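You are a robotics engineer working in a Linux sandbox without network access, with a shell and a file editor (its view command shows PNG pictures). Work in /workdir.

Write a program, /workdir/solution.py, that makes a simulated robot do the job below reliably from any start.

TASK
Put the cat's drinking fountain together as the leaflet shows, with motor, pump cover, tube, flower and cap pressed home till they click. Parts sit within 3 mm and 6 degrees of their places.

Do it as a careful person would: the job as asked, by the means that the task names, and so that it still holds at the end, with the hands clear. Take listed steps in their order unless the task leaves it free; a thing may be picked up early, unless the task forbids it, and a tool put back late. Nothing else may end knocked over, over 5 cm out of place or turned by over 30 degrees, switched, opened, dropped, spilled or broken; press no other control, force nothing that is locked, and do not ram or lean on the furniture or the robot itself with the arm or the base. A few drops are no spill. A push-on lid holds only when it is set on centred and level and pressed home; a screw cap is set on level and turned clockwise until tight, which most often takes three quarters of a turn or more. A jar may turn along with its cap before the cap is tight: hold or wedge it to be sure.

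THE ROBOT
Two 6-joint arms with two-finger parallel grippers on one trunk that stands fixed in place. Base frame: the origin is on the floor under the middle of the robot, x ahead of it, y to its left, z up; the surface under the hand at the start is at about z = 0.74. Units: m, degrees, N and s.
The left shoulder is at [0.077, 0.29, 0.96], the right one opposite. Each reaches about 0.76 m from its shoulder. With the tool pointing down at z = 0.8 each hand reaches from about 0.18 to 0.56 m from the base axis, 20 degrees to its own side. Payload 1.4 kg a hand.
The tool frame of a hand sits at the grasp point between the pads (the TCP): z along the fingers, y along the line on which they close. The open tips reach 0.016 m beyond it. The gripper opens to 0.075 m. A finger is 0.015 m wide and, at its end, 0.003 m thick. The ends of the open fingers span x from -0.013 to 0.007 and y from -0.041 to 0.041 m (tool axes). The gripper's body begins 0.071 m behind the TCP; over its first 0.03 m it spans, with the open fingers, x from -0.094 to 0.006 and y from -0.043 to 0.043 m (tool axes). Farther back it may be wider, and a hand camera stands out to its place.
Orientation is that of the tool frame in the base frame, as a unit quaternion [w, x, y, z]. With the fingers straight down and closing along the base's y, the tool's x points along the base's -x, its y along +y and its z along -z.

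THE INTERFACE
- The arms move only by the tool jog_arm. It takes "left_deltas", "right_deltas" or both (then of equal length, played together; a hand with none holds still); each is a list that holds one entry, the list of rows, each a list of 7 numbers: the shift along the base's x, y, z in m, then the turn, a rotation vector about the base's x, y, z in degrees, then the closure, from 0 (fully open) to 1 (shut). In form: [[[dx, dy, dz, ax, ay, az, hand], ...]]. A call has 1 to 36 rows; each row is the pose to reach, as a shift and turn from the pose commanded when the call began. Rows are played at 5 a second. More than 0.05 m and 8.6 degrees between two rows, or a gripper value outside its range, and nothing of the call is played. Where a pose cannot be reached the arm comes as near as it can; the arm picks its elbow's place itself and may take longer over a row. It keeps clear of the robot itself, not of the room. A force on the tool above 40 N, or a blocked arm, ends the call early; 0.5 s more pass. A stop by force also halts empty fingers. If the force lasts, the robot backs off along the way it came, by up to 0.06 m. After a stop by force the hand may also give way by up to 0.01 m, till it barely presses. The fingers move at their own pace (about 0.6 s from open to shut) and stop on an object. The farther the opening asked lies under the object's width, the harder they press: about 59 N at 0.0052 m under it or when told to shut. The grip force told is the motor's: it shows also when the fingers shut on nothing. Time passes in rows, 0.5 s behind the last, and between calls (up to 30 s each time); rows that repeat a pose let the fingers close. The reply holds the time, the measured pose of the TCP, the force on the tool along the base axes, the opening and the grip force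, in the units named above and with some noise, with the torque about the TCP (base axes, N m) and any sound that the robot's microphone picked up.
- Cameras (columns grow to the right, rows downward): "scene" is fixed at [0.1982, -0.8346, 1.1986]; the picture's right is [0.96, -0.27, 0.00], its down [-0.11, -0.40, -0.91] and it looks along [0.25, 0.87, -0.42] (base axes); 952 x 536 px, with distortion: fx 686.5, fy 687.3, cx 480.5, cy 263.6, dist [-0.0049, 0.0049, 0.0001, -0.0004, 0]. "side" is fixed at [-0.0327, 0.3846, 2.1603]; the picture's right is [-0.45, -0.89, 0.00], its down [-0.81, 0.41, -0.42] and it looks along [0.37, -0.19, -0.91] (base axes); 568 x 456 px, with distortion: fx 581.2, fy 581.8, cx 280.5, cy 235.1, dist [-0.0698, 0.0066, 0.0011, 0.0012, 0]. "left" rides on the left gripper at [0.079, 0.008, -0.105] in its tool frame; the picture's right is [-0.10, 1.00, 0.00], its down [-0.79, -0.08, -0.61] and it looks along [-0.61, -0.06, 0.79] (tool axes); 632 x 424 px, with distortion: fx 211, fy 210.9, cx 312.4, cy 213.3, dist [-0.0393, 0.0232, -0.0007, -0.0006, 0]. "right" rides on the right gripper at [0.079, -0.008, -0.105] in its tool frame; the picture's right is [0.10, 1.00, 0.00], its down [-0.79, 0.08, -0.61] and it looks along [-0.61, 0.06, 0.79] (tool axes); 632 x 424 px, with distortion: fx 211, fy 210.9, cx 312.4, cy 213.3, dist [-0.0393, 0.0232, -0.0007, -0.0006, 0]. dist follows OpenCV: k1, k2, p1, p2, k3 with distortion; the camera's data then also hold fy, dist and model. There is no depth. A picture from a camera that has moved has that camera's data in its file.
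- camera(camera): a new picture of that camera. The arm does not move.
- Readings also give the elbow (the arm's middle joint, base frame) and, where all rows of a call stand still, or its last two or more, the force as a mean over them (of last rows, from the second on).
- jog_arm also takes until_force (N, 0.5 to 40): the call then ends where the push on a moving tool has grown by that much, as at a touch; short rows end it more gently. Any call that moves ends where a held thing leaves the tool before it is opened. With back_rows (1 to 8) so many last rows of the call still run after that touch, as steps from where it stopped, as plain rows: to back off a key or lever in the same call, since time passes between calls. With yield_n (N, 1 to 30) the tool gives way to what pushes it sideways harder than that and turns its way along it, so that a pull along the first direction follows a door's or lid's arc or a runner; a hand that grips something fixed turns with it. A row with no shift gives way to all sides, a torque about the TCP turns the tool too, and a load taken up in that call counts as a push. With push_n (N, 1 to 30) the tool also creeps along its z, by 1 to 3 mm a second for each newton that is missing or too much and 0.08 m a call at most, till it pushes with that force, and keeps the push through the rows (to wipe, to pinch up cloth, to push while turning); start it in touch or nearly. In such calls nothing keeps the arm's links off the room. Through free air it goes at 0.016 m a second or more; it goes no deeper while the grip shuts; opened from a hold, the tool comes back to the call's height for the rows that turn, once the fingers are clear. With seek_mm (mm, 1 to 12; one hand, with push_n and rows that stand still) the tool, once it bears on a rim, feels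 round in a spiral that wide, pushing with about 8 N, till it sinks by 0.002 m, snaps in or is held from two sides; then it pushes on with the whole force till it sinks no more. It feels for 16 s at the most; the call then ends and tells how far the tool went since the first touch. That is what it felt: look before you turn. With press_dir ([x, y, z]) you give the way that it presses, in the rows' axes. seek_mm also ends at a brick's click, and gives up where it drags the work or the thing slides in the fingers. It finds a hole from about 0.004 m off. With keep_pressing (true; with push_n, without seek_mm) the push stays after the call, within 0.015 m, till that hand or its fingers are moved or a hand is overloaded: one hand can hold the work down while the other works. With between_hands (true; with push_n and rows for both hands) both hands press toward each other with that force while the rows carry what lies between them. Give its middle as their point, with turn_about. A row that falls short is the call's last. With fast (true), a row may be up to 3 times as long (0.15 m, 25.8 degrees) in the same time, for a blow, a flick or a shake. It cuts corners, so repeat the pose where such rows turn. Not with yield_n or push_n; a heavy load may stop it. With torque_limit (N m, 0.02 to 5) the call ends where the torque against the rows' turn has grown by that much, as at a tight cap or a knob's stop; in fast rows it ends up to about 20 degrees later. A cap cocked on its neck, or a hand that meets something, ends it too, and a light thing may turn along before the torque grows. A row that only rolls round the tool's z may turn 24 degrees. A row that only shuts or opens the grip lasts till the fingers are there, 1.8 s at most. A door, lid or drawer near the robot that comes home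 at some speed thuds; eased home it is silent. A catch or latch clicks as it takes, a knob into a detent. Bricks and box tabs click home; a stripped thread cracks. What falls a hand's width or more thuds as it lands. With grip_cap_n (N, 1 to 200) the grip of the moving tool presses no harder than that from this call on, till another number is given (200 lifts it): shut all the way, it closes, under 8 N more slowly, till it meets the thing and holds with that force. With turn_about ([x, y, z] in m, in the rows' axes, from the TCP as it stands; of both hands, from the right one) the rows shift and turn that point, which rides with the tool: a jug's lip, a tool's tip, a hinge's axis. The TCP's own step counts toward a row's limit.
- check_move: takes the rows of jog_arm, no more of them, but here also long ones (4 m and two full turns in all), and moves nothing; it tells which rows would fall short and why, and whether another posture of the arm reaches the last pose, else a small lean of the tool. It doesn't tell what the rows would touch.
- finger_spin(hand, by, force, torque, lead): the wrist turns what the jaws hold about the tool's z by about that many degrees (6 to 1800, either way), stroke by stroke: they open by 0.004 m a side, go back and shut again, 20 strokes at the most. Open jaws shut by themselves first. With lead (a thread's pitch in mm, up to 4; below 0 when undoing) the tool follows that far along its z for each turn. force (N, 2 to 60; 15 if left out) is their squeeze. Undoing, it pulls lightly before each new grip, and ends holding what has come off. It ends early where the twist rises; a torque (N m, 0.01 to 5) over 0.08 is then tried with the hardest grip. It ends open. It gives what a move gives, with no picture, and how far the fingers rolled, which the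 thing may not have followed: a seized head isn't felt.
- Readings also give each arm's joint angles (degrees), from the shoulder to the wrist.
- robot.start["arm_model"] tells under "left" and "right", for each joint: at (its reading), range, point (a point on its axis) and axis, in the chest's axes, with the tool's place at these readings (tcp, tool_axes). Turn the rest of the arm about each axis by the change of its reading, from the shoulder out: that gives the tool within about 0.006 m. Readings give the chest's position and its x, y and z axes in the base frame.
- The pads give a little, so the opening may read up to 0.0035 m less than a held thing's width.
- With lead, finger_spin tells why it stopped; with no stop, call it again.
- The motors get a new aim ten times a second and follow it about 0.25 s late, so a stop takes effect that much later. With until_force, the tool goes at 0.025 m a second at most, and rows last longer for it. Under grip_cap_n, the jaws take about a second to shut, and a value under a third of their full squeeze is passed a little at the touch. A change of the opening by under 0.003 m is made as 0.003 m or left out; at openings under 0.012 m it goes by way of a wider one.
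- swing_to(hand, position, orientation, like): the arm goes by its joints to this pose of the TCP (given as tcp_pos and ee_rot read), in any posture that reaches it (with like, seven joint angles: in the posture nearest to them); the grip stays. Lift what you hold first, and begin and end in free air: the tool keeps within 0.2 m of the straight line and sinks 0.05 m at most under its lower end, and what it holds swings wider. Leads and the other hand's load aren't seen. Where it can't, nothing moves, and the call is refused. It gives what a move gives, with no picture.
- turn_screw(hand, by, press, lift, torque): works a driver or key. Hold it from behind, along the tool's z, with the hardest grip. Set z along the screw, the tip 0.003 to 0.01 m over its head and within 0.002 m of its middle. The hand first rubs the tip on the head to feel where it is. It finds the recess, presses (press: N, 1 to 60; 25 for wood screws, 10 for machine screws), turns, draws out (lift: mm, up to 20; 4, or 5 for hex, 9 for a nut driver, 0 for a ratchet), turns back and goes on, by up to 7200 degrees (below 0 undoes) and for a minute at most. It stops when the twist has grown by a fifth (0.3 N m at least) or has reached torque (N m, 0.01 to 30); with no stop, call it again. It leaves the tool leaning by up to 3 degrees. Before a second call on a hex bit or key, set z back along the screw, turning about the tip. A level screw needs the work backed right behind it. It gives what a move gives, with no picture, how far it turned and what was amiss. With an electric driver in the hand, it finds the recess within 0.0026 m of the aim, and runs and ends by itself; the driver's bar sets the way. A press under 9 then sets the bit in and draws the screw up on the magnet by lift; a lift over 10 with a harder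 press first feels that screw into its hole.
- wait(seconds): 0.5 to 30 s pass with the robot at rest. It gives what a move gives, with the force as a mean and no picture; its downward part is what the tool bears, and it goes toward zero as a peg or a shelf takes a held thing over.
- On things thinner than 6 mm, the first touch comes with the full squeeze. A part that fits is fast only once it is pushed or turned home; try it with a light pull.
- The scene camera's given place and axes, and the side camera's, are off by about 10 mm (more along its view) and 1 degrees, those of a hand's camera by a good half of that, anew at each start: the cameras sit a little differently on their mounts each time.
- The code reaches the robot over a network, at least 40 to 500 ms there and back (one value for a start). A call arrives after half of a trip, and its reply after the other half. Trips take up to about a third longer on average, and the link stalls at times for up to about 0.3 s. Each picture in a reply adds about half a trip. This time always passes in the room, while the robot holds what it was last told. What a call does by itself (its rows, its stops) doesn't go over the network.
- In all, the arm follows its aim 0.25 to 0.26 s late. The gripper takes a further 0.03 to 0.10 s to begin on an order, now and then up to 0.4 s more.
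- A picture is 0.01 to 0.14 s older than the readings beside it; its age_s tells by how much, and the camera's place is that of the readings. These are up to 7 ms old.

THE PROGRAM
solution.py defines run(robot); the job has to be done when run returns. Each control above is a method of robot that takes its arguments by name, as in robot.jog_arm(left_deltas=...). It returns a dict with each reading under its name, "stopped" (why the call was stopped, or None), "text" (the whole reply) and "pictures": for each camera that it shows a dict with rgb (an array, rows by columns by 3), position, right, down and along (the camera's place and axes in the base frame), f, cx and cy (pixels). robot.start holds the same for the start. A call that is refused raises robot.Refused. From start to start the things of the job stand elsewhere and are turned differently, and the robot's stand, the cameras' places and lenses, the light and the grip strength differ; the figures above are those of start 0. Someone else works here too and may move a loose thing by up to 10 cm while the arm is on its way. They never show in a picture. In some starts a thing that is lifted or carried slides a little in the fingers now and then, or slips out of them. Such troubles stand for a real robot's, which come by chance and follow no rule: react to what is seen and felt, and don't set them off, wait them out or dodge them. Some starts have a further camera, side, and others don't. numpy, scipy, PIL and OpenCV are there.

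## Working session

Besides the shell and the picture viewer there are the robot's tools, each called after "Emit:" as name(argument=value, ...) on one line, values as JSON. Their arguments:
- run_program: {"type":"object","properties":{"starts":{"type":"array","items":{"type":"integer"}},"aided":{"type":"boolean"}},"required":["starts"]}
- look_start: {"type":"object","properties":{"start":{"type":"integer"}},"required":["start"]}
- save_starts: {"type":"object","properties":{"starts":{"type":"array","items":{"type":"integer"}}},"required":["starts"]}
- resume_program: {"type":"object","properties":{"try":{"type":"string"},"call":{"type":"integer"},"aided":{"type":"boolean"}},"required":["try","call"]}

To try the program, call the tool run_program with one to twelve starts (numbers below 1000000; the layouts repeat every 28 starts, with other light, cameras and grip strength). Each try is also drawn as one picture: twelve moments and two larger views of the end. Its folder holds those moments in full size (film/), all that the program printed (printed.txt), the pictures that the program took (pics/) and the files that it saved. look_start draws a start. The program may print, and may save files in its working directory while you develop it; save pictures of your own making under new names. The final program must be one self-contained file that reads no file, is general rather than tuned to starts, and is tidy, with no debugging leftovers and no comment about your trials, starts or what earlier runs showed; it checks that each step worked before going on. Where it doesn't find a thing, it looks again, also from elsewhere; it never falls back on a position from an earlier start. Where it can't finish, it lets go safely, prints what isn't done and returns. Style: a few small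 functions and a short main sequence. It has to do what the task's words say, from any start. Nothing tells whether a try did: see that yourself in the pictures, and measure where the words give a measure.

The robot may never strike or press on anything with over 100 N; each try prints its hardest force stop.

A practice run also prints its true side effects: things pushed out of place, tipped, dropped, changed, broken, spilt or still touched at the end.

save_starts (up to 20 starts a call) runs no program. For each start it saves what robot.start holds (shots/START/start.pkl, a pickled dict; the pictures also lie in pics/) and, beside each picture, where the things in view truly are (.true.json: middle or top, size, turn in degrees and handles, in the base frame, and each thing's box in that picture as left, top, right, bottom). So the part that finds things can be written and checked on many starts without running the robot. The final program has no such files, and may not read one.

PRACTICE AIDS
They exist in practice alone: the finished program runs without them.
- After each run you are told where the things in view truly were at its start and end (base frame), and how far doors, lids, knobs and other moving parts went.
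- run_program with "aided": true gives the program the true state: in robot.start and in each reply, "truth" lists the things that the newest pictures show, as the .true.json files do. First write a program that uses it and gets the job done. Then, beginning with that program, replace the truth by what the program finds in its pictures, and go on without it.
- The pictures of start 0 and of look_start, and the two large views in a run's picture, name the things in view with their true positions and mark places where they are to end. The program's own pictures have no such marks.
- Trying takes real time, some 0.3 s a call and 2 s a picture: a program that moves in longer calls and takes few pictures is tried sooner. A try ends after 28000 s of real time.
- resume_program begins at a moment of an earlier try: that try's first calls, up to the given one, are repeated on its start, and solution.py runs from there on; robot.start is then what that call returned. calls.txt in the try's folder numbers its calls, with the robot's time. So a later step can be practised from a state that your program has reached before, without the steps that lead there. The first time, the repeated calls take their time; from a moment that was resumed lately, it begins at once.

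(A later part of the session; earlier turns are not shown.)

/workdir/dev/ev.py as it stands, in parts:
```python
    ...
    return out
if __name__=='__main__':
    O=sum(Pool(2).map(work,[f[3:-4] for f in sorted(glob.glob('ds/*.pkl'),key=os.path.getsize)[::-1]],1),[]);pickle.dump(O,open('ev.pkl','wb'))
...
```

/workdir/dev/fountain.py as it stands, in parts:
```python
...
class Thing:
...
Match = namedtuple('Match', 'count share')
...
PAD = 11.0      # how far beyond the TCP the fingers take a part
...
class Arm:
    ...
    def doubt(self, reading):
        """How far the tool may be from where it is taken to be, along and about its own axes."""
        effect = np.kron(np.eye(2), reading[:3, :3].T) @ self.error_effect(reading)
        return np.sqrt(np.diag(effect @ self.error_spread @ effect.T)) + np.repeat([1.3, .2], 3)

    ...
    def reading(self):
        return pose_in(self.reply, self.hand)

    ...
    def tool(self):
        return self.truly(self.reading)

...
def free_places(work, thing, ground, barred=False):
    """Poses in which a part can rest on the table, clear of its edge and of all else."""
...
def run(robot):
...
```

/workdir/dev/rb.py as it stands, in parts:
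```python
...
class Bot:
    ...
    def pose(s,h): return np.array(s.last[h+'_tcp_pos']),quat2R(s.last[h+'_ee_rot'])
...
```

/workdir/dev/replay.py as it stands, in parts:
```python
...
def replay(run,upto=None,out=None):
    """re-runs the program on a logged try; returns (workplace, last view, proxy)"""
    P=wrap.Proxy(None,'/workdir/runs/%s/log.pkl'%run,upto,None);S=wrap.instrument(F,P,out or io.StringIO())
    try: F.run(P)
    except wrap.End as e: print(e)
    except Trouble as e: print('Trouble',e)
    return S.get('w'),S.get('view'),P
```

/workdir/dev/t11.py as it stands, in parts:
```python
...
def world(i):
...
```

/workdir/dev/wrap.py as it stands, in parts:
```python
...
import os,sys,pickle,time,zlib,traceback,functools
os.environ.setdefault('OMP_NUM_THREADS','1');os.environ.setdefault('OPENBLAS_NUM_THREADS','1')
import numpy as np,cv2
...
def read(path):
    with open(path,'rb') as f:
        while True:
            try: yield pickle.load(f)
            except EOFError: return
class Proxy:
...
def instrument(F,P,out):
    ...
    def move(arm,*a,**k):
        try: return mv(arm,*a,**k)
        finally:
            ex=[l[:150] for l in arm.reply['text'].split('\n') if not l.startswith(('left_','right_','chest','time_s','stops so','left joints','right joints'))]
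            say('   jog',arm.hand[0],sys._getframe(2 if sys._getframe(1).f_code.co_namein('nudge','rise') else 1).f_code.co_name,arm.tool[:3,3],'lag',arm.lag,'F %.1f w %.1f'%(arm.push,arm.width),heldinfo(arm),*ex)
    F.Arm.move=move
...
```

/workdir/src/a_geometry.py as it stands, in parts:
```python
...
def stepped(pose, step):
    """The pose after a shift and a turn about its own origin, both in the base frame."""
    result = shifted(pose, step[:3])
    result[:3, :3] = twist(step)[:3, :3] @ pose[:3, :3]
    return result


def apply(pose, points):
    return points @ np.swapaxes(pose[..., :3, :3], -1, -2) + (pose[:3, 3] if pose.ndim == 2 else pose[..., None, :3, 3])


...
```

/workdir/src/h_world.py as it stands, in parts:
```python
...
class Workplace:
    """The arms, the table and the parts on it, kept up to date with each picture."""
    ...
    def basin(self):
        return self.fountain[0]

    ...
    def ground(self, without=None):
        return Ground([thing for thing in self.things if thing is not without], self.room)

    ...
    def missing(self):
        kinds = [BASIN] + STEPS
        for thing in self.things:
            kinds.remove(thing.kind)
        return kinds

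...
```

Emit:
run_program(starts=[1,5,12,4], aided=true)

```text
start 1: the program ran to its end; ended at 5 s after 1 calls; force stops 0; side effects: none; picture: runs/018_start1/film.png
truly, at the start (base frame, m): fountain basin middle [0.591, -0.098, 0.775], turned -86.0 degrees; pump rotor middle [0.466, 0.194, 0.754], turned 13.0 degrees; pump sleeve middle [0.546, 0.046, 0.756], turned -98.0 degrees; level float middle [0.458, -0.404, 0.749], turned 106.0 degrees; mineral cartridge middle [0.451, -0.139, 0.761], turned 44.0 degrees; filter holder middle [0.595, 0.19, 0.753], turned -90.0 degrees; carbon filter middle [0.528, -0.262, 0.748], turned -79.0 degrees; carbon filter middle [0.462, -0.299, 0.748], turned 75.0 degrees; carbon filter middle [0.662, -0.256, 0.748], turned -154.0 degrees; carbon filter middle [0.636, 0.054, 0.748], turned 6.0 degrees; drinking dish middle [0.605, -0.39, 0.757], turned -93.0 degrees; pump motor middle [0.447, 0.076, 0.755], turned -152.0 degrees; pump cover middle [0.453, -0.048, 0.757], turned -61.0 degrees; riser tube middle [0.463, 0.301, 0.752], turned -4.0 degrees; flower spout middle [0.463, -0.492, 0.753], turned 137.0 degrees; bubbler cap middle [0.461, -0.224, 0.748], turned -98.0 degrees
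truly, at the end (base frame, m): fountain basin middle [0.591, -0.098, 0.775], turned -86.0 degrees; pump rotor middle [0.466, 0.194, 0.754], turned 13.0 degrees; pump sleeve middle [0.546, 0.046, 0.756], turned -98.0 degrees; level float middle [0.458, -0.404, 0.749], turned 106.0 degrees; mineral cartridge middle [0.451, -0.139, 0.761], turned 44.0 degrees; filter holder middle [0.595, 0.19, 0.753], turned -90.0 degrees; carbon filter middle [0.528, -0.262, 0.748], turned -79.0 degrees; carbon filter middle [0.462, -0.299, 0.748], turned 75.0 degrees; carbon filter middle [0.662, -0.256, 0.748], turned -154.0 degrees; carbon filter middle [0.636, 0.054, 0.748], turned 6.0 degrees; drinking dish middle [0.605, -0.39, 0.757], turned -93.0 degrees; pump motor middle [0.447, 0.076, 0.755], turned -152.0 degrees; pump cover middle [0.453, -0.048, 0.757], turned -61.0 degrees; riser tube middle [0.463, 0.301, 0.752], turned -4.0 degrees; flower spout middle [0.463, -0.492, 0.753], turned 137.0 degrees; bubbler cap middle [0.461, -0.224, 0.748], turned -98.0 degrees
AttributeError: 'code' object has no attribute 'co_namein'. Did you mean: 'co_name'?
calls 1 real 2 cpu 0

start 5: the program ran to its end; ended at 7 s after 1 calls; force stops 0; side effects: none; picture: runs/018_start5/film.png
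truly, at the start (base frame, m): fountain basin middle [0.517, 0.021, 0.775], turned -98.0 degrees; pump rotor middle [0.37, 0.472, 0.754], turned 122.0 degrees; pump sleeve middle [0.391, 0.178, 0.756], turned 96.0 degrees; level float middle [0.6, 0.162, 0.749], turned 53.0 degrees; mineral cartridge middle [0.39, -0.031, 0.761], turned -62.0 degrees; filter holder middle [0.55, 0.353, 0.753], turned -97.0 degrees; carbon filter middle [0.488, 0.161, 0.748], turned -41.0 degrees; carbon filter middle [0.413, -0.299, 0.748], turned 120.0 degrees; carbon filter middle [0.577, -0.113, 0.748], turned 124.0 degrees; carbon filter middle [0.373, 0.029, 0.748], turned -103.0 degrees; drinking dish middle [0.545, -0.24, 0.757], turned -90.0 degrees; pump motor middle [0.344, 0.106, 0.755], turned -173.0 degrees; pump cover middle [0.41, 0.396, 0.757], turned 27.0 degrees; riser tube middle [0.395, 0.254, 0.752], turned 58.0 degrees; flower spout middle [0.379, -0.124, 0.753], turned -123.0 degrees; bubbler cap middle [0.506, -0.113, 0.748], turned 171.0 degrees
truly, at the end (base frame, m): fountain basin middle [0.517, 0.021, 0.775], turned -98.0 degrees; pump rotor middle [0.37, 0.472, 0.754], turned 122.0 degrees; pump sleeve middle [0.391, 0.178, 0.756], turned 96.0 degrees; level float middle [0.6, 0.162, 0.749], turned 53.0 degrees; mineral cartridge middle [0.39, -0.031, 0.761], turned -62.0 degrees; filter holder middle [0.55, 0.353, 0.753], turned -97.0 degrees; carbon filter middle [0.488, 0.161, 0.748], turned -41.0 degrees; carbon filter middle [0.413, -0.299, 0.748], turned 120.0 degrees; carbon filter middle [0.577, -0.113, 0.748], turned 124.0 degrees; carbon filter middle [0.373, 0.029, 0.748], turned -103.0 degrees; drinking dish middle [0.545, -0.24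, 0.757], turned -90.0 degrees; pump motor middle [0.344, 0.106, 0.755], turned -173.0 degrees; pump cover middle [0.41, 0.396, 0.757], turned 27.0 degrees; riser tube middle [0.395, 0.254, 0.752], turned 58.0 degrees; flower spout middle [0.379, -0.124, 0.753], turned -123.0 degrees; bubbler cap middle [0.506, -0.113, 0.748], turned 171.0 degrees
AttributeError: 'code' object has no attribute 'co_namein'. Did you mean: 'co_name'?
calls 1 real 3 cpu 0

start 12: the program ran to its end; ended at 6 s after 1 calls; force stops 0; side effects: none; picture: runs/018_start12/film.png
truly, at the start (base frame, m): fountain basin middle [0.397, 0.048, 0.775], turned -79.0 degrees; pump rotor middle [0.449, 0.496, 0.754], turned -90.0 degrees; pump sleeve middle [0.249, 0.098, 0.756], turned -136.0 degrees; level float middle [0.527, 0.111, 0.749], turned -162.0 degrees; mineral cartridge middle [0.267, -0.354, 0.761], turned -42.0 degrees; filter holder middle [0.451, 0.317, 0.753], turned -90.0 degrees; carbon filter middle [0.393, -0.095, 0.748], turned -80.0 degrees; carbon filter middle [0.281, -0.084, 0.748], turned 177.0 degrees; carbon filter middle [0.491, -0.098, 0.748], turned -85.0 degrees; carbon filter middle [0.479, 0.193, 0.748], turned -79.0 degrees; drinking dish middle [0.433, -0.227, 0.757], turned -87.0 degrees; pump motor middle [0.398, 0.186, 0.755], turned 95.0 degrees; pump cover middle [0.311, 0.204, 0.757], turned 132.0 degrees; riser tube middle [0.305, 0.34, 0.752], turned -122.0 degrees; flower spout middle [0.384, -0.403, 0.753], turned 122.0 degrees; bubbler cap middle [0.64, -0.223, 0.748], turned -168.0 degrees
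truly, at the end (base frame, m): fountain basin middle [0.397, 0.048, 0.775], turned -79.0 degrees; pump rotor middle [0.449, 0.496, 0.754], turned -90.0 degrees; pump sleeve middle [0.249, 0.098, 0.756], turned -136.0 degrees; level float middle [0.527, 0.111, 0.749], turned -162.0 degrees; mineral cartridge middle [0.267, -0.354, 0.761], turned -42.0 degrees; filter holder middle [0.451, 0.317, 0.753], turned -90.0 degrees; carbon filter middle [0.393, -0.095, 0.748], turned -80.0 degrees; carbon filter middle [0.281, -0.084, 0.748], turned 177.0 degrees; carbon filter middle [0.491, -0.098, 0.748], turned -85.0 degrees; carbon filter middle [0.479, 0.193, 0.748], turned -79.0 degrees; drinking dish middle [0.433, -0.227, 0.757], turned -87.0 degrees; pump motor middle [0.398, 0.186, 0.755], turned 95.0 degrees; pump cover middle [0.311, 0.204, 0.757], turned 132.0 degrees; riser tube middle [0.305, 0.34, 0.752], turned -122.0 degrees; flower spout middle [0.384, -0.403, 0.753], turned 122.0 degrees; bubbler cap middle [0.64, -0.223, 0.748], turned -168.0 degrees
AttributeError: 'code' object has no attribute 'co_namein'. Did you mean: 'co_name'?
calls 1 real 2 cpu 0

start 4: the program ran to its end; ended at 6 s after 1 calls; force stops 0; side effects: none; picture: runs/018_start4/film.png
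truly, at the start (base frame, m): fountain basin middle [0.589, -0.003, 0.775], turned 105.0 degrees; pump rotor middle [0.654, 0.157, 0.754], turned 105.0 degrees; pump sleeve middle [0.461, 0.365, 0.756], turned -21.0 degrees; level float middle [0.486, 0.212, 0.749], turned -45.0 degrees; mineral cartridge middle [0.536, -0.153, 0.761], turned 76.0 degrees; filter holder middle [0.677, 0.347, 0.753], turned -30.0 degrees; carbon filter middle [0.546, -0.36, 0.748], turned -90.0 degrees; carbon filter middle [0.54, -0.24, 0.748], turned -11.0 degrees; carbon filter middle [0.594, 0.155, 0.748], turned 102.0 degrees; carbon filter middle [0.465, -0.151, 0.748], turned 71.0 degrees; drinking dish middle [0.688, -0.346, 0.757], turned 89.0 degrees; pump motor middle [0.504, 0.15, 0.755], turned -97.0 degrees; pump cover middle [0.5, 0.278, 0.757], turned -3.0 degrees; riser tube middle [0.425, 0.292, 0.752], turned 174.0 degrees; flower spout middle [0.456, -0.235, 0.753], turned -118.0 degrees; bubbler cap middle [0.474, -0.367, 0.748], turned -135.0 degrees
truly, at the end (base frame, m): fountain basin middle [0.589, -0.003, 0.775], turned 105.0 degrees; pump rotor middle [0.654, 0.157, 0.754], turned 105.0 degrees; pump sleeve middle [0.461, 0.365, 0.756], turned -21.0 degrees; level float middle [0.486, 0.212, 0.749], turned -45.0 degrees; mineral cartridge middle [0.536, -0.153, 0.761], turned 76.0 degrees; filter holder middle [0.677, 0.347, 0.753], turned -30.0 degrees; carbon filter middle [0.546, -0.36, 0.748], turned -90.0 degrees; carbon filter middle [0.54, -0.24, 0.748], turned -11.0 degrees; carbon filter middle [0.594, 0.155, 0.748], turned 102.0 degrees; carbon filter middle [0.465, -0.151, 0.748], turned 71.0 degrees; drinking dish middle [0.688, -0.346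, 0.757], turned 89.0 degrees; pump motor middle [0.504, 0.15, 0.755], turned -97.0 degrees; pump cover middle [0.5, 0.278, 0.757], turned -3.0 degrees; riser tube middle [0.425, 0.292, 0.752], turned 174.0 degrees; flower spout middle [0.456, -0.235, 0.753], turned -118.0 degrees; bubbler cap middle [0.474, -0.367, 0.748], turned -135.0 degrees
AttributeError: 'code' object has no attribute 'co_namein'. Did you mean: 'co_name'?
calls 1 real 2 cpu 0
```

```bash
cd /workdir/dev; sed -i "s/co_namein(/co_name in(/" wrap.py; cat > mock.py <<'E'
# logic-only dry run: ideal arm, no pictures
from t11 import *
import wrap,io,random
class R:
    Refused=RuntimeError
    def __init__(s,st):s.start=st;s.o={k:v for k,v in st.items() if k!='pictures'};s.o['text']='';s.w=None;s.depth=0
    def camera(s,camera):return dict(s.o,text='')
    def jog_arm(s,**kw):
        h='left' if 'left_deltas' in kw else 'right';rows=np.array(kw[h+'_deltas'][0]);a=s.w.arms[h=='right'];assert len(rows)<=36
        d=np.diff(np.r_[np.zeros((1,7)),rows],axis=0);assert norm(d[:,:3],axis=1).max()<.05
        T=stepped(reading(s.o,h),rows[-1,:6]*[1000,1000,1000,1,1,1]);o=s.o=dict(s.o,text='',stopped=None)
        o[h+'_tcp_pos']=T[:3,3]/1000;o[h+'_ee_rot']=Rotation.from_matrix(T[:3,:3]).as_quat(scalar_first=True)
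        tip=apply(T,np.array([0,0,PAD]));near=[t for t in s.w.things if norm(apply(t.pose,np.array([0,0,t.kind.grip+7]))-tip)<12]
        o[h+'_width']=max(75*(1-rows[-1,6]),a.held.kind.width-1.5 if a.held else near[0].kind.width-1.5 if near else 0)/1000
        if any(f.function=='press' for f in __import__('inspect').stack(0)):o['text']='heard: snap'
        return o
def look(w,arm):
    w.seen=list(w.things);arm.held_share=1
    if arm.held:arm.held.pose=arm.tool@arm.grip
    return types.SimpleNamespace(eye=arm.tool[:3,3]+100)
for i in map(int,sys.argv[1:]):
    w=world(i);r=R(w.arms[0].robot.start);r.w=w;P=wrap.Proxy(r,out=None)
    if i==int(sys.argv[1]):
        F.Workplace.look=look;F.fit=lambda v,b,*a,**k:{t:Match(50,1) for x in b for t in x.things};F.survey=lambda w:None;F.search=lambda w:None;W=F.Workplace
        wrap.instrument(F,P,open('mock.txt','w'))
    for a in w.arms:a.robot=P
    F.Workplace=lambda robot:w
    for k in w.missing():w.loose.append(Thing(k,free_places(w,Thing(k,w.basin.pose),w.ground())[0]))
    t0=time.time();F.run(P);print(i,P.n,'calls %.0fs'%(time.time()-t0))
    F.Workplace=W
E
python mock.py 0 1 2>&1 | tail -20
```

```text
Traceback (most recent call last):
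  File "/workdir/dev/mock.py", line 29, in <module>
    t0=time.time();F.run(P);print(i,P.n,'calls %.0fs'%(time.time()-t0))
                   ~~~~~^^^
  File "/workdir/dev/fountain.py", line 1660, in run
    survey(work)
    ~~~~~~^^^^^^
  File "/workdir/dev/wrap.py", line 84, in g
    say(name.upper(),*map(short,a))
    ~~~^^^^^^^^^^^^^^^^^^^^^^^^^^^^
  File "/workdir/dev/wrap.py", line 82, in short
    return '' if isinstance(a,F.Workplace) else str(a)[:60]
                 ~~~~~~~~~~^^^^^^^^^^^^^^^
TypeError: isinstance() arg 2 must be a type, a tuple of types, or a union
```

```bash
cd /workdir/dev; sed -i "s/isinstance(a,F.Workplace)/hasattr(a,'fountain')/" wrap.py; python mock.py 0 1 2>&1 | tail -20
```

```text
The fountain is put together.
0 366 calls 10s
The fountain is put together.
1 377 calls 9s
```

Emit:
run_program(starts=[1,5,12,4], aided=true)

```text
start 1: the program ran to its end; ended at 2790 s after 1458 calls; force stops 0; side effects: none; picture: runs/019_start1/film.png
truly, at the start (base frame, m): fountain basin middle [0.591, -0.098, 0.775], turned -86.0 degrees; pump rotor middle [0.466, 0.194, 0.754], turned 13.0 degrees; pump sleeve middle [0.546, 0.046, 0.756], turned -98.0 degrees; level float middle [0.458, -0.404, 0.749], turned 106.0 degrees; mineral cartridge middle [0.451, -0.139, 0.761], turned 44.0 degrees; filter holder middle [0.595, 0.19, 0.753], turned -90.0 degrees; carbon filter middle [0.528, -0.262, 0.748], turned -79.0 degrees; carbon filter middle [0.462, -0.299, 0.748], turned 75.0 degrees; carbon filter middle [0.662, -0.256, 0.748], turned -154.0 degrees; carbon filter middle [0.636, 0.054, 0.748], turned 6.0 degrees; drinking dish middle [0.605, -0.39, 0.757], turned -93.0 degrees; pump motor middle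 [0.447, 0.076, 0.755], turned -152.0 degrees; pump cover middle [0.453, -0.048, 0.757], turned -61.0 degrees; riser tube middle [0.463, 0.301, 0.752], turned -4.0 degrees; flower spout middle [0.463, -0.492, 0.753], turned 137.0 degrees; bubbler cap middle [0.461, -0.224, 0.748], turned -98.0 degrees
truly, at the end (base frame, m): fountain basin middle [0.471, -0.104, 0.775], turned -89.0 degrees; pump rotor middle [0.472, -0.104, 0.775], turned 31.0 degrees; pump sleeve middle [0.472, -0.105, 0.771], turned -112.0 degrees; level float middle [0.471, -0.055, 0.757], turned -163.0 degrees; mineral cartridge middle [0.473, -0.154, 0.769], turned 90.0 degrees; filter holder middle [0.472, -0.105, 0.813], turned -89.0 degrees; carbon filter middle [0.435, -0.143, 0.811], turned 12.0 degrees; carbon filter middle [0.435, -0.068, 0.811], turned 121.0 degrees; carbon filter middle [0.511, -0.142, 0.811], turned -124.0 degrees; carbon filter middle [0.511, -0.067, 0.811], turned -10.0 degrees; drinking dish middle [0.472, -0.104, 0.831], turned -89.0 degrees; pump motor middle [0.471, -0.104, 0.763], turned -106.0 degrees; pump cover middle [0.471, -0.104, 0.789], turned 0.0 degrees; riser tube middle [0.471, -0.104, 0.832], turned -34.0 degrees; flower spout middle [0.471, -0.104, 0.871], turned -164.0 degrees; bubbler cap middle [0.471, -0.104, 0.884], turned 84.0 degrees
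Trying again: the basin is nowhere to be seen
Trying again: the basin is nowhere to be seen
Trying again: the basin is nowhere to be seen
Trying again: the basin is nowhere to be seen
Trying again: the basin is nowhere to be seen
Trying again: the basin is nowhere to be seen
Trying again: the rotor lies badly in the fingers
Trying again: the left arm was stopped
Trying again: the left hand met something
Trying again: the filter does not go into its seat
The fountain is put together.
calls 1458 real 2081 cpu 102

start 5: the program ran to its end; ended at 2422 s after 1176 calls; force stops 0; side effects: none; picture: runs/019_start5/film.png
truly, at the start (base frame, m): fountain basin middle [0.517, 0.021, 0.775], turned -98.0 degrees; pump rotor middle [0.37, 0.472, 0.754], turned 122.0 degrees; pump sleeve middle [0.391, 0.178, 0.756], turned 96.0 degrees; level float middle [0.6, 0.162, 0.749], turned 53.0 degrees; mineral cartridge middle [0.39, -0.031, 0.761], turned -62.0 degrees; filter holder middle [0.55, 0.353, 0.753], turned -97.0 degrees; carbon filter middle [0.488, 0.161, 0.748], turned -41.0 degrees; carbon filter middle [0.413, -0.299, 0.748], turned 120.0 degrees; carbon filter middle [0.577, -0.113, 0.748], turned 124.0 degrees; carbon filter middle [0.373, 0.029, 0.748], turned -103.0 degrees; drinking dish middle [0.545, -0.24, 0.757], turned -90.0 degrees; pump motor middle [0.344, 0.106, 0.755], turned -173.0 degrees; pump cover middle [0.41, 0.396, 0.757], turned 27.0 degrees; riser tube middle [0.395, 0.254, 0.752], turned 58.0 degrees; flower spout middle [0.379, -0.124, 0.753], turned -123.0 degrees; bubbler cap middle [0.506, -0.113, 0.748], turned 171.0 degrees
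truly, at the end (base frame, m): fountain basin middle [0.503, 0.039, 0.775], turned -97.0 degrees; pump rotor middle [0.503, 0.04, 0.775], turned 24.0 degrees; pump sleeve middle [0.503, 0.039, 0.771], turned 74.0 degrees; level float middle [0.508, 0.088, 0.757], turned -28.0 degrees; mineral cartridge middle [0.497, -0.01, 0.769], turned 23.0 degrees; filter holder middle [0.462, 0.536, 0.753], turned -30.0 degrees; carbon filter middle [0.488, 0.161, 0.748], turned -41.0 degrees; carbon filter middle [0.413, -0.299, 0.748], turned 120.0 degrees; carbon filter middle [0.577, -0.113, 0.748], turned 124.0 degrees; carbon filter middle [0.373, 0.029, 0.748], turned -103.0 degrees; drinking dish middle [0.545, -0.24, 0.757], turned -90.0 degrees; pump motor middle [0.503, 0.039, 0.763], turned -177.0 degrees; pump cover middle [0.503, 0.039, 0.789], turned -54.0 degrees; riser tube middle [0.503, 0.039, 0.832], turned -48.0 degrees; flower spout middle [0.379, -0.124, 0.753], turned -123.0 degrees; bubbler cap middle [0.506, -0.113, 0.748], turned 171.0 degrees
Trying again: the left hand met something
Trying again: the left hand met something
Trying again: the left hand met something
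Trying again: the left hand met something
Trying again: the left hand met something
Trying again: the left hand met something
Trying again: the left hand met something
Trying again: the left hand met something
Trying again: the left hand met something
Trying again: the left hand met something
Trying again: the left hand met something
Trying again: the left hand met something
Trying again: the left hand met something
Trying again: the left hand met something
Trying again: the left hand met something
Not fitted: filter holder, filter, filter, filter, filter, dish, flower, cap
calls 1176 real 2011 cpu 62

start 12: the program ran to its end; ended at 1954 s after 1155 calls; force stops 0; side effects: none; picture: runs/019_start12/film.png
truly, at the start (base frame, m): fountain basin middle [0.397, 0.048, 0.775], turned -79.0 degrees; pump rotor middle [0.449, 0.496, 0.754], turned -90.0 degrees; pump sleeve middle [0.249, 0.098, 0.756], turned -136.0 degrees; level float middle [0.527, 0.111, 0.749], turned -162.0 degrees; mineral cartridge middle [0.267, -0.354, 0.761], turned -42.0 degrees; filter holder middle [0.451, 0.317, 0.753], turned -90.0 degrees; carbon filter middle [0.393, -0.095, 0.748], turned -80.0 degrees; carbon filter middle [0.281, -0.084, 0.748], turned 177.0 degrees; carbon filter middle [0.491, -0.098, 0.748], turned -85.0 degrees; carbon filter middle [0.479, 0.193, 0.748], turned -79.0 degrees; drinking dish middle [0.433, -0.227, 0.757], turned -87.0 degrees; pump motor middle [0.398, 0.186, 0.755], turned 95.0 degrees; pump cover middle [0.311, 0.204, 0.757], turned 132.0 degrees; riser tube middle [0.305, 0.34, 0.752], turned -122.0 degrees; flower spout middle [0.384, -0.403, 0.753], turned 122.0 degrees; bubbler cap middle [0.64, -0.223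, 0.748], turned -168.0 degrees
truly, at the end (base frame, m): fountain basin middle [0.397, 0.048, 0.775], turned -79.0 degrees; pump rotor middle [0.397, 0.048, 0.775], turned -154.0 degrees; pump sleeve middle [0.397, 0.047, 0.771], turned -106.0 degrees; level float middle [0.388, 0.096, 0.757], turned -164.0 degrees; mineral cartridge middle [0.408, -0.001, 0.773], turned 118.0 degrees; filter holder middle [0.406, 0.514, 0.753], turned -104.0 degrees; carbon filter middle [0.393, -0.095, 0.748], turned -80.0 degrees; carbon filter middle [0.281, -0.084, 0.748], turned 177.0 degrees; carbon filter middle [0.491, -0.098, 0.748], turned -85.0 degrees; carbon filter middle [0.479, 0.193, 0.748], turned -79.0 degrees; drinking dish middle [0.433, -0.227, 0.757], turned -87.0 degrees; pump motor middle [0.397, 0.048, 0.763], turned 1.0 degrees; pump cover middle [0.397, 0.048, 0.789], turned 113.0 degrees; riser tube middle [0.397, 0.048, 0.832], turned 10.0 degrees; flower spout middle [0.384, -0.403, 0.753], turned 122.0 degrees; bubbler cap middle [0.64, -0.223, 0.748], turned -168.0 degrees
Trying again: the right hand met something
Trying again: the left hand met something
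Trying again: the left hand met something
Trying again: the left hand met something
Trying again: the left hand met something
Trying again: the left hand met something
Trying again: the left hand met something
Trying again: the left hand met something
Trying again: the left hand met something
Trying again: the left hand met something
Trying again: the left hand met something
Trying again: the left hand met something
Trying again: the left hand met something
Trying again: the left hand met something
Trying again: the left hand met something
Not fitted: filter holder, filter, filter, filter, filter, dish, flower, cap
calls 1155 real 1644 cpu 68

start 4: the program ran to its end; ended at 1169 s after 610 calls; force stops 0; side effects: none; picture: runs/019_start4/film.png
truly, at the start (base frame, m): fountain basin middle [0.589, -0.003, 0.775], turned 105.0 degrees; pump rotor middle [0.654, 0.157, 0.754], turned 105.0 degrees; pump sleeve middle [0.461, 0.365, 0.756], turned -21.0 degrees; level float middle [0.486, 0.212, 0.749], turned -45.0 degrees; mineral cartridge middle [0.536, -0.153, 0.761], turned 76.0 degrees; filter holder middle [0.677, 0.347, 0.753], turned -30.0 degrees; carbon filter middle [0.546, -0.36, 0.748], turned -90.0 degrees; carbon filter middle [0.54, -0.24, 0.748], turned -11.0 degrees; carbon filter middle [0.594, 0.155, 0.748], turned 102.0 degrees; carbon filter middle [0.465, -0.151, 0.748], turned 71.0 degrees; drinking dish middle [0.688, -0.346, 0.757], turned 89.0 degrees; pump motor middle [0.504, 0.15, 0.755], turned -97.0 degrees; pump cover middle [0.5, 0.278, 0.757], turned -3.0 degrees; riser tube middle [0.425, 0.292, 0.752], turned 174.0 degrees; flower spout middle [0.456, -0.235, 0.753], turned -118.0 degrees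; bubbler cap middle [0.474, -0.367, 0.748], turned -135.0 degrees
truly, at the end (base frame, m): fountain basin middle [0.488, 0.009, 0.775], turned 102.0 degrees; pump rotor middle [0.654, 0.157, 0.754], turned 105.0 degrees; pump sleeve middle [0.461, 0.365, 0.756], turned -21.0 degrees; level float middle [0.486, 0.212, 0.749], turned -45.0 degrees; mineral cartridge middle [0.536, -0.153, 0.761], turned 76.0 degrees; filter holder middle [0.677, 0.347, 0.753], turned -30.0 degrees; carbon filter middle [0.546, -0.36, 0.748], turned -90.0 degrees; carbon filter middle [0.54, -0.24, 0.748], turned -11.0 degrees; carbon filter middle [0.607, 0.152, 0.748], turned 102.0 degrees; carbon filter middle [0.465, -0.151, 0.748], turned 71.0 degrees; drinking dish middle [0.688, -0.346, 0.757], turned 89.0 degrees; pump motor middle [0.566, 0.16, 0.762], turned -100.0 degrees; pump cover middle [0.5, 0.278, 0.757], turned -3.0 degrees; riser tube middle [0.425, 0.292, 0.752], turned 174.0 degrees; flower spout middle [0.456, -0.235, 0.753], turned -118.0 degrees; bubbler cap middle [0.474, -0.367, 0.748], turned -135.0 degrees
Trying again: the left hand met something
Trying again: the left hand met something
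Trying again: the left hand met something
Trying again: the left hand met something
Trying again: the left hand met something
Trying again: the left hand met something
Trying again: the left hand met something
Trying again: the left hand met something
Trying again: the motor is not where it was
Trying again: the motor is not where it was
Trying again: the motor is not where it was
Trying again: the motor is not where it was
Trying again: the motor is not where it was
Not fitted: motor, rotor, pump cover, sleeve, tube, cartridge, float, filter holder, filter, filter, filter, filter, dish, flower, cap
calls 610 real 749 cpu 54
```

```bash
cd /workdir/dev; cat p; grep -v " jog \| look \| watch " ../runs/019_start1/trace.txt | grep -v "SINK\|RELEASE\|NEXT_MOVE\|PICK\|INSERT\|ENTER\|PUT_DOWN" | cut -c1-190 | head -120
```

```text
#!/bin/bash
awk -v a=$2 -v b=$3 '{n=substr($1,2)+0; if(n>=a&&n<=b)print}' /workdir/runs/$1/trace.txt | sed 's/  */ /g;s/\[ /[/g;s/ \]/]/g'|cut -c1-${4:-170}
#0 SURVEY 
#26  map 15 ['basin']  cover[1. 0.] sleeve[ 0. -1.] tridge[1. 0.] motor[ 1. -1.] rotor[ 1. -3.] filter[0. 1.] cap[1. 0.] flower[-1.  0.] filter[0. 0.] filter[1. 1.] tube[ 1. -2.] float[-1.  
#103   follow motor [446.3  76.9 755. ] -> [446.3  76.9 755. ] False true off [ 0.7 -0.9 -0. ]
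#404  plan left lean 15 r 521 joints [ 41.  66.  50.  51.  81. -30.] to [400. 116. 740.] False
#429  plan right lean 5 r 422 joints [ 24.  47.  83.  45.  89. -18.] to [ 456. -556.  740.] False
#435   follow filter [ 461.  -298.1  748.6] -> [ 461.  -298.1  748.6] False true off [ 1.  -0.9 -0.6]
#453 SLIDE_BASIN  [-130.    0.    0.]
#469  plan right lean 15 r 536 joints [44. 70. 42. 54. 98. 31.] to [0. 0. 8.] True
#495 PRESS  right 1
#504  seated motor off [ 0.   0.1 -0.3] ([0.748, 0.778], 0, -106.0) -89.0 check 114/0.76 0.6 [ 0.  -1.1  0.7  0.   0.1 -0. ] due 0
#504  plan left lean 25 r 413 joints [ 14.  34. 112.  10.  88.  -0.] to [ 0.   0.  20.5] True
#515 TROUBLE Trouble the rotor lies badly in the fingers
#515 LET_GO  left
#525 LOSE rotor [484.   60.  754.5] true off [ 3.  -2.   0.5]
#530  plan right lean 20 r 553 joints [41. 68. 44. 48. 99. 27.] to [ 0.   0.  20.5] True
#572  seated rotor off [ 1.  -0.  -0.2] ([0.76, 0.789], 0, 31.0) -89.0 check 72/0.93 0.6 [ 0.5 -0.3 -0.2  0.6 -0.4 -0.1] due 0
#572  plan right lean 15 r 534 joints [50. 69. 44. 51. 92.  8.] to [ 0.  0. 32.] True
#596 PRESS  right 1
#606  seated pump cover off [-0.1 -0.2 -0.2] ([0.772, 0.806], 0, 0.0) -89.0 check 143/0.87 0.6 [ 0.3 -0.2  0.1  1.2  0.3  0. ] due 0
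#606  plan left lean 25 r 542 joints [27. 60. 63. 32. 88.  0.] to [ 0.   0.  14.8] True
#655  seated sleeve off [ 1.  -1.  -0.1] ([0.755, 0.787], 0, -112.0) -89.0 check 140/0.64 0.9 [ 0.6 -1.2  0.3 -1.1 -1.2  0. ] due 0
#655  plan left lean 100 r 416 joints [ 1. 49. 84. 42. 89. -1.] to [447.  148.8 754.3] False
#679  plan right lean -45 r 527 joints [ 45.  46. 107. -22.  79.  -7.] to [ 400. -332.  740.] False
#704  plan right lean 10 r 341 joints [ -5.  25. 114.  30.  90.  -2.] to [ 0.  0. 54.] True
#744 PRESS  right 1
#753  seated tube off [ 0.3 -0.3 -0.2] ([0.794, 0.87], 0, -34.0) -89.0 check 167/0.95 0.3 [ 0.5  0.7 -0.   0.6 -0.3  0. ] due 0
#753  plan right lean 10 r 471 joints [-33.  54.  68.  47.  90.   1.] to [50.  0.  8.] True
#781  seated cartridge off [-0.1 -0.  -0.2] ([0.748, 0.79], 0, 90.0) -89.0 check 36/0.94 0.3 [ 0.2 -0.5  0.2  0.1  0.  -0. ] due 0
#781  plan right lean 20 r 408 joints [-15.  36. 109.  14.  90.   3.] to [-50.   0.   8.] True
#815  seated float off [ 0.9 -1.  -0.3] ([0.748, 0.766], 0, -163.0) -89.0 check 16/0.88 0.6 [ 0.6  0.   0.  -0.3  0.1  0. ] due 0
#815  plan left lean 30 r 539 joints [  9.  58.  69.  29.  72. -30.] to [ 0.  0. 59.] True
#827 TROUBLE Trouble the left arm was stopped
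#827 LET_GO  left
#828 LOSE filter holder [592.5 189.5 810.7] true off [  1.5   2.5 -57.7]
#837  plan left lean 30 r 538 joints [  8.  59.  68.  29.  71. -31.] to [ 0.  0. 59.] True
#848 COME_TO_WATCH  right
#909 TROUBLE Trouble the left hand met something
#909 LET_GO  left
#919 LOSE filter holder [512.  172.  753.3] true off [ 4.   2.  -0.3]
#924  plan left lean 30 r 464 joints [ 15.  42. 103.   6.  89.   2.] to [ 0.  0. 59.] True
#927   follow basin [ 469.4 -103.   774.4] -> [ 470.9 -104.8  774.2] True true off [0.1 0.8 0.8]
#935 COME_TO_WATCH  right
#1050  seated filter holder off [ 2.  -0.   0.5] ([0.799, 0.826], 0, -89.0) -89.0 check 1048/0.92 0.0 [ 0.1 -0.1 -0.  -0.1 -0.1 -0. ] due 0
#1050  plan right lean 5 r 467 joints [ 2. 60. 64. 52. 94. 50.] to [ 38. -38.  62.] True
#1083  seated filter off [0.4 0.5 0.3] ([0.802, 0.819], 0, 12.0) -89.0 check 145/0.88 0.6 [-0.4  0.5  0.   0.5 -0.5 -0. ] due 0
#1083  plan right lean 15 r 398 joints [  0.  38. 105.  21.  90.   3.] to [-38. -38.  62.] True
#1118  seated filter off [2.8 0.7 0.5] ([0.802, 0.819], 0, 121.0) -89.0 check 113/0.74 0.8 [ 0.4  0.1  0.2 -3.5  2.8 -0. ] due 0
#1118  plan right lean 30 r 596 joints [ 4. 70. 45. 33. 92.  7.] to [38. 38. 62.] True
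#1148  seated filter off [0.4 1.3 0.3] ([0.802, 0.819], 0, -123.0) -89.0 check 109/0.80 0.7 [-0.3  0.6 -0.3 -0.   0.2 -0. ] due 0
#1148  plan left lean 35 r 616 joints [22. 73. 43. 30. 84. -4.] to [-38.  38.  62.] True
#1159   follow basin [ 469.2 -100.4  774.6] -> [ 469.2 -100.4  774.6] False true off [ 1.8 -3.6  0.4]
#1278 TROUBLE Trouble the filter does not go into its seat
#1278 LET_GO  left
#1287 LOSE filter [400.  200.  748.4] true off [ 3.  -4.   0.6]
#1294  plan left lean 35 r 348 joints [ 16.  23. 140. -18.  90.   4.] to [-38.  38.  62.] True
#1304   follow basin [ 469.1 -103.2  774.6] -> [ 469.1 -103.2  774.6] False true off [ 1.9 -0.8  0.4]
#1325  seated filter off [ 2.3 -1.3  0.4] ([0.802, 0.819], 0, -10.0) -89.0 check 113/0.65 0.1 [-0.4  0.5  0.2  1.6  2.1  0. ] due 0
#1325  plan right lean 20 r 546 joints [-10.  66.  49.  46.  83. -18.] to [ 0.   0.  72.7] True
#1340 COME_TO_WATCH  left
#1368  seated dish off [0.9 0.1 0.6] ([0.813, 0.848], 0, -89.0) -89.0 check 498/0.81 0.1 [-0.1  0.   0.  -0.3  0.1 -0.1] due 0
#1368  plan right lean 15 r 443 joints [-25.  44.  90.  30.  92.   6.] to [  0.    0.  117.6] True
#1395  seated flower off [1.  0.3 0.8] ([0.859, 0.886], 0, -164.0) -89.0 check 64/0.93 0.2 [0.1 0.2 0.1 0.4 0.  0.1] due 1
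#1395 PRESS_ON 
#1402 PRESS  right
#1413  plan right lean -5 r 406 joints [ 4. 52. 82. 49. 87. 52.] to [  0.   0. 136.] True
#1440  seated cap off [0.9 0.5 1. ] ([0.877, 0.893], 0, 84.0) -89.0 check 40/0.97 0.9 [-0.4 -0.1  1.5  0.8  0.8 -0. ] due 1
#1440 PRESS_ON 
#1448 PRESS  right
```

```bash
cd /workdir/dev; cat > q <<'E'
#!/bin/bash
# q RUN from to : compact trace
./p $1 $2 $3 400 | sed 's/ jog / /;s/relerr /e/;s/ tilt / t/;s/ foot / f/;s/ lag / L/;s/ look / @/;s/ corr / /;s/ held / h/' | cut -c1-${4:-125}
E
chmod +x q; ./q 019_start1 822 828 220; ./q 019_start1 846 875;  ./q 019_start1 903 909
```

```text
#822 l steer [589.3 195.1 767.] L[0.3 0.3 -0.1] F 0.9 w 43.7 
#823 @l [-0.1 -1. -0.4 0. 0.1 0.1] basi 269/78
#824 l set_fingers [589.1 194.3 766.2] L[0.4 -0. 0.3] F 0.7 w 26.9 
#825 l pick [587.2 195.3 782.4] L[2.3 -1. 4.1] F -2.1 w 26.9 e[2.1 14.1 -0.8] f16.0/15 t0.1/1
#826 @l [-0.1 -1.2 -3.2 -0.4 -0. 0.1] h0.88 e[1.7 17.1 1.5] f13.7/15 t0.4/1 basi 283/73 filt 14/50
#826 INSERT left [0. 0. 59.]
#826 ENTER left [0. 0. 59.]
#827 l travel [588.4 193.5 823.] L[0. 0. 0.] F -2.1 w 3.4 e[1.4 18.7 -58.3] f57.5/0 t0.1/0 stopped in row 4 (left hand): the hthing left the tool; the commanded pose is now the measured one
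#827 TROUBLE Trouble the left arm was stopped
#827 LET_GO left
#828 l let_go [588.4 193.6 822.9] L[0. -0.1 0.1] F -0.1 w 0.0 e[1.4 18.7 -58.1] f57.4/0 t0.2/0
#828 LOSE filter holder [592.5 189.5 810.7] true off [1.5 2.5 -57.7]
#828 RELEASE left 16.0
#846 l pick [587.8 202.2 782.4] L[0.3 0.4 4.2] F -2.1 w 26.9 e[-2.7 -4.3 -1.3] f16.4/15 t0.5/1
#847 @l [-0.1 0.3 0.1 0.2 0.1 -0.] h0.88 e[-2.5 -5.1 -2.] f17.2/15 t0.4/1 basi 289/73
#847 INSERT left [0. 0. 59.]
#847 ENTER left [0. -0. 59.]
#848 l travel [464.7 -100. 916.6] L[-0.6 0.4 2.7] F -1.5 w 26.9 e[-0.8 -6.9 -4.1] f151.2/146 t0.4/1
#848 COME_TO_WATCH right
#849 r travel [275.9 -195.7 920.3] L[0.4 -0.3 -0.3] F 0.3 w 75.0 
#851 @r [-1.5 -0.2 1.9 0.2 -0.1 0.1] basi 731/80
#851 watch e[2.1 1.2 -2.5] f149.7/146 t0.4/1
#852 l steer [465.2 -98.2 904.] L[0.6 -1.1 3.] F -1.1 w 26.9 e[0.8 1. -3.5] f138.6/134 t0.5/1
#853 l steer [465.2 -99. 907.4] L[1.3 -1.4 2.7] F -1.2 w 26.9 e[1.7 1.8 -2.9] f142.1/138 t0.3/1
#855 @r [-0.1 0. 0.8 0.2 0. 0.] basi 681/84
#855 watch e[3.4 1.9 -2.7] f141.8/138 t0.4/1
#856 l steer [467.1 -99.1 909.] L[0.5 -1.3 0.8] F -1.6 w 26.9 e[3.3 1.3 -2.5] f143.7/141 t0.4/0
#858 @r [-0.1 0. 0.2 0.2 0. 0.] basi 686/86
#858 watch e[3.9 2.2 -3.4] f144.5/141 t0.3/0
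#859 l steer [466.5 -99.5 898.3] L[0.5 -0.6 0.5] F 0.1 w 26.9 e[4.1 1.8 -2.8] f133.0/130 t0.1/0
#860 l steer [466.8 -99.7 898.5] L[0.2 0.2 0.] F -1.7 w 26.9 e[3.8 2. -3.] f133.2/130 t0.1/1
#861 l steer [467. -99.7 898.3] L[-0.3 1.1 -0.3] F 1.9 w 26.9 e[3.6 2. -2.8] f133.0/130 t0.1/0
#862 l steer [467.1 -99.5 898.2] L[-0.9 1.7 -0.5] F 2.0 w 26.9 e[3.5 1.8 -2.8] f132.9/130 t0.3/0
#863 l steer [466.6 -99.2 898.3] L[-1. 2.1 -0.7] F 1.8 w 26.9 e[4. 1.6 -2.9] f133.0/130 t0.5/0
#865 @r [-0. -0. 0.1 0.1 0.1 0.] basi 655/85
#865 watch e[4.1 1.6 -2.9] f133.1/130 t0.4/0
#865 SINK left 59 10
#866 l sink [466.7 -99.4 897.2] L[-1.2 2.3 -6.5] F 7.9 w 26.9 e[3.9 1.8 -1.8] f131.9/129 t0.7/1
#867 l sink [467. -99.3 895.3] L[-1.5 2.2 -11.6] F 14.5 w 26.9 e[3.5 1.8 0.1] f130.1/128 t1.1/1
#868 l unload [466.8 -99.4 896.7] L[-1.3 2.3 -6.4] F 6.4 w 26.9 e[3.7 1.9 -1.3] f131.5/129 t1.0/1
#869 l unload [466.1 -99.2 897.1] L[-0.6 2.1 -3.9] F 0.4 w 26.9 e[4.5 1.7 -1.7] f131.8/129 t0.8/1
#871 @r [-0. 0.1 -0. 0.1 0. -0.] basi 654/86
#871 watch e[4.3 1.4 -3.] f133.1/129 t0.8/1
#872 l enter [466.3 -98.6 899.2] L[-0.6 1.8 -0.7] F -1.0 w 26.9 e[3.3 2.1 -3.7] f133.9/130 t0.3/0
#873 l steer [466. -98.9 899.2] L[-1.2 3. -1.9] F 1.7 w 26.9 e[4.6 2.4 -3.7] f133.8/130 t0.2/0
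#874 l steer [465.7 -97.9 899.2] L[-1.5 3.2 -3.] F 1.5 w 26.9 e[3.9 1.3 -3.7] f133.9/130 t0.3/0
#875 l steer [466.4 -97.8 898.8] L[-2.5 3.4 -3.8] F 0.1 w 26.9 e[3.2 1.2 -3.3] f133.4/130 t0.0/0
#904 @r [0. -0.1 0.1 0. 0. 0.] basi 660/84
#904 watch e[3.7 1.4 -3.1] f133.2/129 t0.5/1
#905 l steer [468.3 -98.3 898.3] L[-4.1 7.5 -6.7] F 2.8 w 26.9 e[3.7 1.8 -2.9] f133.0/129 t0.3/1
#906 l steer [468.5 -98.1 898.4] L[-4.7 8.1 -7.1] F 6.0 w 26.9 e[3.5 1.6 -3.] f133.1/129 t0.5/1
#907 l steer [468.5 -98. 898.2] L[-5.3 8.5 -7.3] F 2.9 w 26.9 e[3.6 1.4 -2.7] f132.8/130 t0.1/0
#908 l steer [468.1 -98.3 898.3] L[-5.5 9.2 -7.5] F 3.9 w 26.9 e[3.9 1.8 -2.9] f133.0/129 t0.3/0
#909 l steer [468.5 -97.9 898.3] L[-6.1 9.5 -7.8] F 5.7 w 26.9 e[3.5 1.4 -2.9] f133.0/129 t0.3/1
#909 TROUBLE Trouble the left hand met something
#909 LET_GO left
```

```bash
cd /workdir/dev; for r in 5 12 4; do grep -B3 -m2 TROUBLE ../runs/019_start$r/trace.txt | sed 's/  */ /g' | cut -c1-150; echo; done; grep -m1 "^#.* map" ../runs/019_start1/trace.txt | cut -c200-400
```

```text
#107 jog l steer [501.1 35.7 781.3] lag [ 9. 0.8 -5.9] F 9.2 w 38.7 relerr [ 5.3 -8.2 -3.6] foot 18.3/13 tilt 0.7/4
#108 jog l steer [501.6 36.3 781.2] lag [10.7 1. -6.7] F 10.9 w 38.7 relerr [ 4.8 -7.8 -3.5] foot 18.2/13 tilt 0.8/5
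#109 jog l steer [501.4 36.2 781. ] lag [12.6 1.3 -7.2] F 11.6 w 38.7 relerr [ 5. -7.6 -3.3] foot 18.0/13 tilt 0.5/5
#109 TROUBLE Trouble the left hand met something
--
#532 jog l steer [495.9 42.4 898.1] lag [ -4.3 4.6 -11.3] F 13.4 w 26.7 relerr [ 4.3 3.7 -3.3] foot 133.0/130 tilt 0.3/0
#533 jog l steer [496. 42.9 898.1] lag [ -5.1 4.6 -12. ] F 13.0 w 26.7 relerr [ 4.2 3.2 -3.3] foot 133.0/130 tilt 0.4/0
#534 jog l steer [495.8 42.9 897.7] lag [ -5.8 4.7 -12.4] F 14.9 w 26.7 relerr [ 4.3 3.2 -2.9] foot 132.7/129 tilt 0.8/1
#534 TROUBLE Trouble the left hand met something

#306 look r corr [ 0.9 -0.1 1.1 -0. -0.3 -0.1] held 0.98 relerr [-0.1 0.8 -0.1] foot 17.1/17 tilt 0.2/0 basi 318/72
#307 jog r steer [404.7 -2.3 804.9] lag [-8. -1.6 -8.2] F 12.2 w 26.8 relerr [ 0.9 -0.1 0.2] foot 16.8/17 tilt 0.4/0
#308 jog r steer [404.6 -2.6 804.3] lag [-8.9 -1.9 -9.2] F 15.4 w 26.8 relerr [0.9 0.2 0.7] foot 16.2/17 tilt 0.5/1
#308 TROUBLE Trouble the right hand met something
--
#484 look r corr [-0.1 -0. -0. 0.1 0. -0. ] basi 643/77 filt 146/63 filt 145/69
#484 watch relerr [ 5. 5.6 -5.2] foot 135.3/130 tilt 0.4/0
#485 jog l steer [396.4 50.7 901.2] lag [ 1.7 1.5 -8.4] F 16.6 w 27.4 relerr [ 4.4 5.4 -4.6] foot 134.7/129 tilt 0.5/1
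#485 TROUBLE Trouble the left hand met something

#65 look l corr [ 0. -0.4 1.1 0.2 -0.1 0. ] held 0.61 relerr [ 7.6 -6.1 -6.3] foot 24.1/18 tilt 5.3/1 basi 373/73
#66 jog l steer [484.6 13.4 781.3] lag [ 7. -3.9 0.8] F 2.7 w 38.9 relerr [ 6.3 -5.3 -5.8] foot 18.5/13 tilt 3.0/2
#67 jog l steer [485.2 14.3 779.9] lag [12.5 -8.7 1.5] F 5.8 w 38.9 relerr [ 6.7 -5. -4.4] foot 17.1/12 tilt 2.3/2
#67 TROUBLE Trouble the left hand met something
--
#108 jog l steer [488.4 6.4 781.5] lag [ 6.6 -2. -5.2] F 11.8 w 38.9 relerr [ 5.5 -7.5 -4.6] foot 19.2/13 tilt 0.2/4
#109 jog l steer [488.6 6.6 781. ] lag [ 7.9 -1.7 -6.5] F 13.5 w 38.9 relerr [ 5.3 -7.8 -4.1] foot 18.7/13 tilt 0.4/3
#110 jog l steer [488.9 6.8 780.9] lag [ 8.7 -1.7 -7.9] F 14.2 w 38.9 relerr [ 5. -8. -4.1] foot 18.8/14 tilt 0.8/3
#110 TROUBLE Trouble the left hand met something

r[ 0. -1.] dish[0. 0.] holder[ 0. -2.] [array([ 0.1,  0.1, -0.8,  0.2,  0.3, -2.5, -3.2,  1. , -1.4]), array([-0. ,  0.5, -1.2,  1.6, -0.8, -3.1,  0.5, -0.6, -1.6])]
```

```bash
cd /workdir/dev; cat replay.py; cat > mkds.py <<'E'
# replays runs with the code they ran with and stores each look with the state before and after it
import sys,os,types,pickle
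os.environ.setdefault('OMP_NUM_THREADS','1');os.environ.setdefault('OPENBLAS_NUM_THREADS','1')
import numpy as np,wrap
from multiprocessing import Pool
def state(w): return dict(f=[(t.kind.name,t.pose.copy()) for t in w.fountain],l=[(t.kind.name,t.pose.copy()) for t in w.loose])
def job(run):
    F=types.ModuleType('used');sys.modules['used']=F;exec(open('/workdir/runs/%s/used.txt'%run).read(),F.__dict__)
    P=wrap.Proxy(None,'/workdir/runs/%s/log.pkl'%run,None,None);out=open('ds/%s.pkl'%run,'wb');_look=F.Workplace.look;_view=F.Arm.view;V={};F.print=lambda *a:0
    def view(a):
        t,d=a.tool,a.doubt(a.reading);v=_view(a);pic=dict(P.o['pictures'][a.hand]);pic['rgb']=np.asarray(pic['rgb'],np.uint8)
        V[a.hand]=dict(hand=a.hand,pic=pic,mount=a.mount,width=a.width,reading=a.reading,tool=t,doubt=d,view=v);return v
    F.Arm.view=view
    def look(w,arm):
        V.clear();pre=state(w);pre.update(tool=arm.tool,grip=None if arm.held is None else arm.grip.copy(),doubt=arm.doubt(arm.reading));held=w.loose.index(arm.held) if arm.held else None;h=arm.held
        v=_look(w,arm);post=state(w);post.update(tool=arm.tool,grip=None if arm.held is None else arm.grip.copy())
        if h is not None and (h not in w.loose or w.loose.index(h)!=held):return v
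        fr=sys._getframe(1);names=[]
        while fr and len(names)<4:names.append(fr.f_code.co_name);fr=fr.f_back
        for x in V.values():x['post']=x.pop('view').tool
        own=V.pop(arm.hand)
        pickle.dump(dict(run=run,n=P.n,hand=arm.hand,pic=own['pic'],mount=arm.mount,width=arm.width,reading=arm.reading,pre=pre,post=post,held=held,truth=P.truth,where=names,other=next(iter(V.values()),None)),out)
        return v
    F.Workplace.look=look
    try:F.run(P)
    except BaseException as e:print(run,P.n,repr(e)[:80])
if __name__=='__main__':Pool(2,maxtasksperchild=1).map(job,sys.argv[1:],1)
E
time python mkds.py 019_start{1,5,12,4}; ls -la ds; df -h /workdir | tail -1
```

```text
from lab import *
import wrap,io
def replay(run,upto=None,out=None):
    """re-runs the program on a logged try; returns (workplace, last view, proxy)"""
    P=wrap.Proxy(None,'/workdir/runs/%s/log.pkl'%run,upto,None);S=wrap.instrument(F,P,out or io.StringIO())
    try: F.run(P)
    except wrap.End as e: print(e)
    except Trouble as e: print('Trouble',e)
    return S.get('w'),S.get('view'),P
total 1594676
drwxr-xr-x 2 agent agent      4096 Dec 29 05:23 .
drwxr-xr-x 4 agent agent      4096 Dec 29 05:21 ..
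-rw-r--r-- 1 agent agent 199276072 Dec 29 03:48 015_start0.pkl
-rw-r--r-- 1 agent agent  42295088 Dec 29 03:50 015_start12.pkl
-rw-r--r-- 1 agent agent  25211800 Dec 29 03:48 015_start17.pkl
-rw-r--r-- 1 agent agent 237507800 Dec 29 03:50 015_start19.pkl
-rw-r--r-- 1 agent agent 204153487 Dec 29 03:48 015_start2.pkl
-rw-r--r-- 1 agent agent  26022857 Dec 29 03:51 015_start5.pkl
-rw-r--r-- 1 agent agent  59373872 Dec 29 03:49 015_start7.pkl
-rw-r--r-- 1 agent agent  65882434 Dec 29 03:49 015_start9.pkl
-rw-r--r-- 1 agent agent 238059435 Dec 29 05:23 019_start1.pkl
-rw-r--r-- 1 agent agent 229735853 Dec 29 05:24 019_start12.pkl
-rw-r--r-- 1 agent agent  71576275 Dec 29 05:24 019_start4.pkl
-rw-r--r-- 1 agent agent 233793588 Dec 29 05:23 019_start5.pkl
/dev/vda        252G  7.2G   74G   9% /
real	2m33.014s
user	4m28.404s
sys	0m3.932s
```

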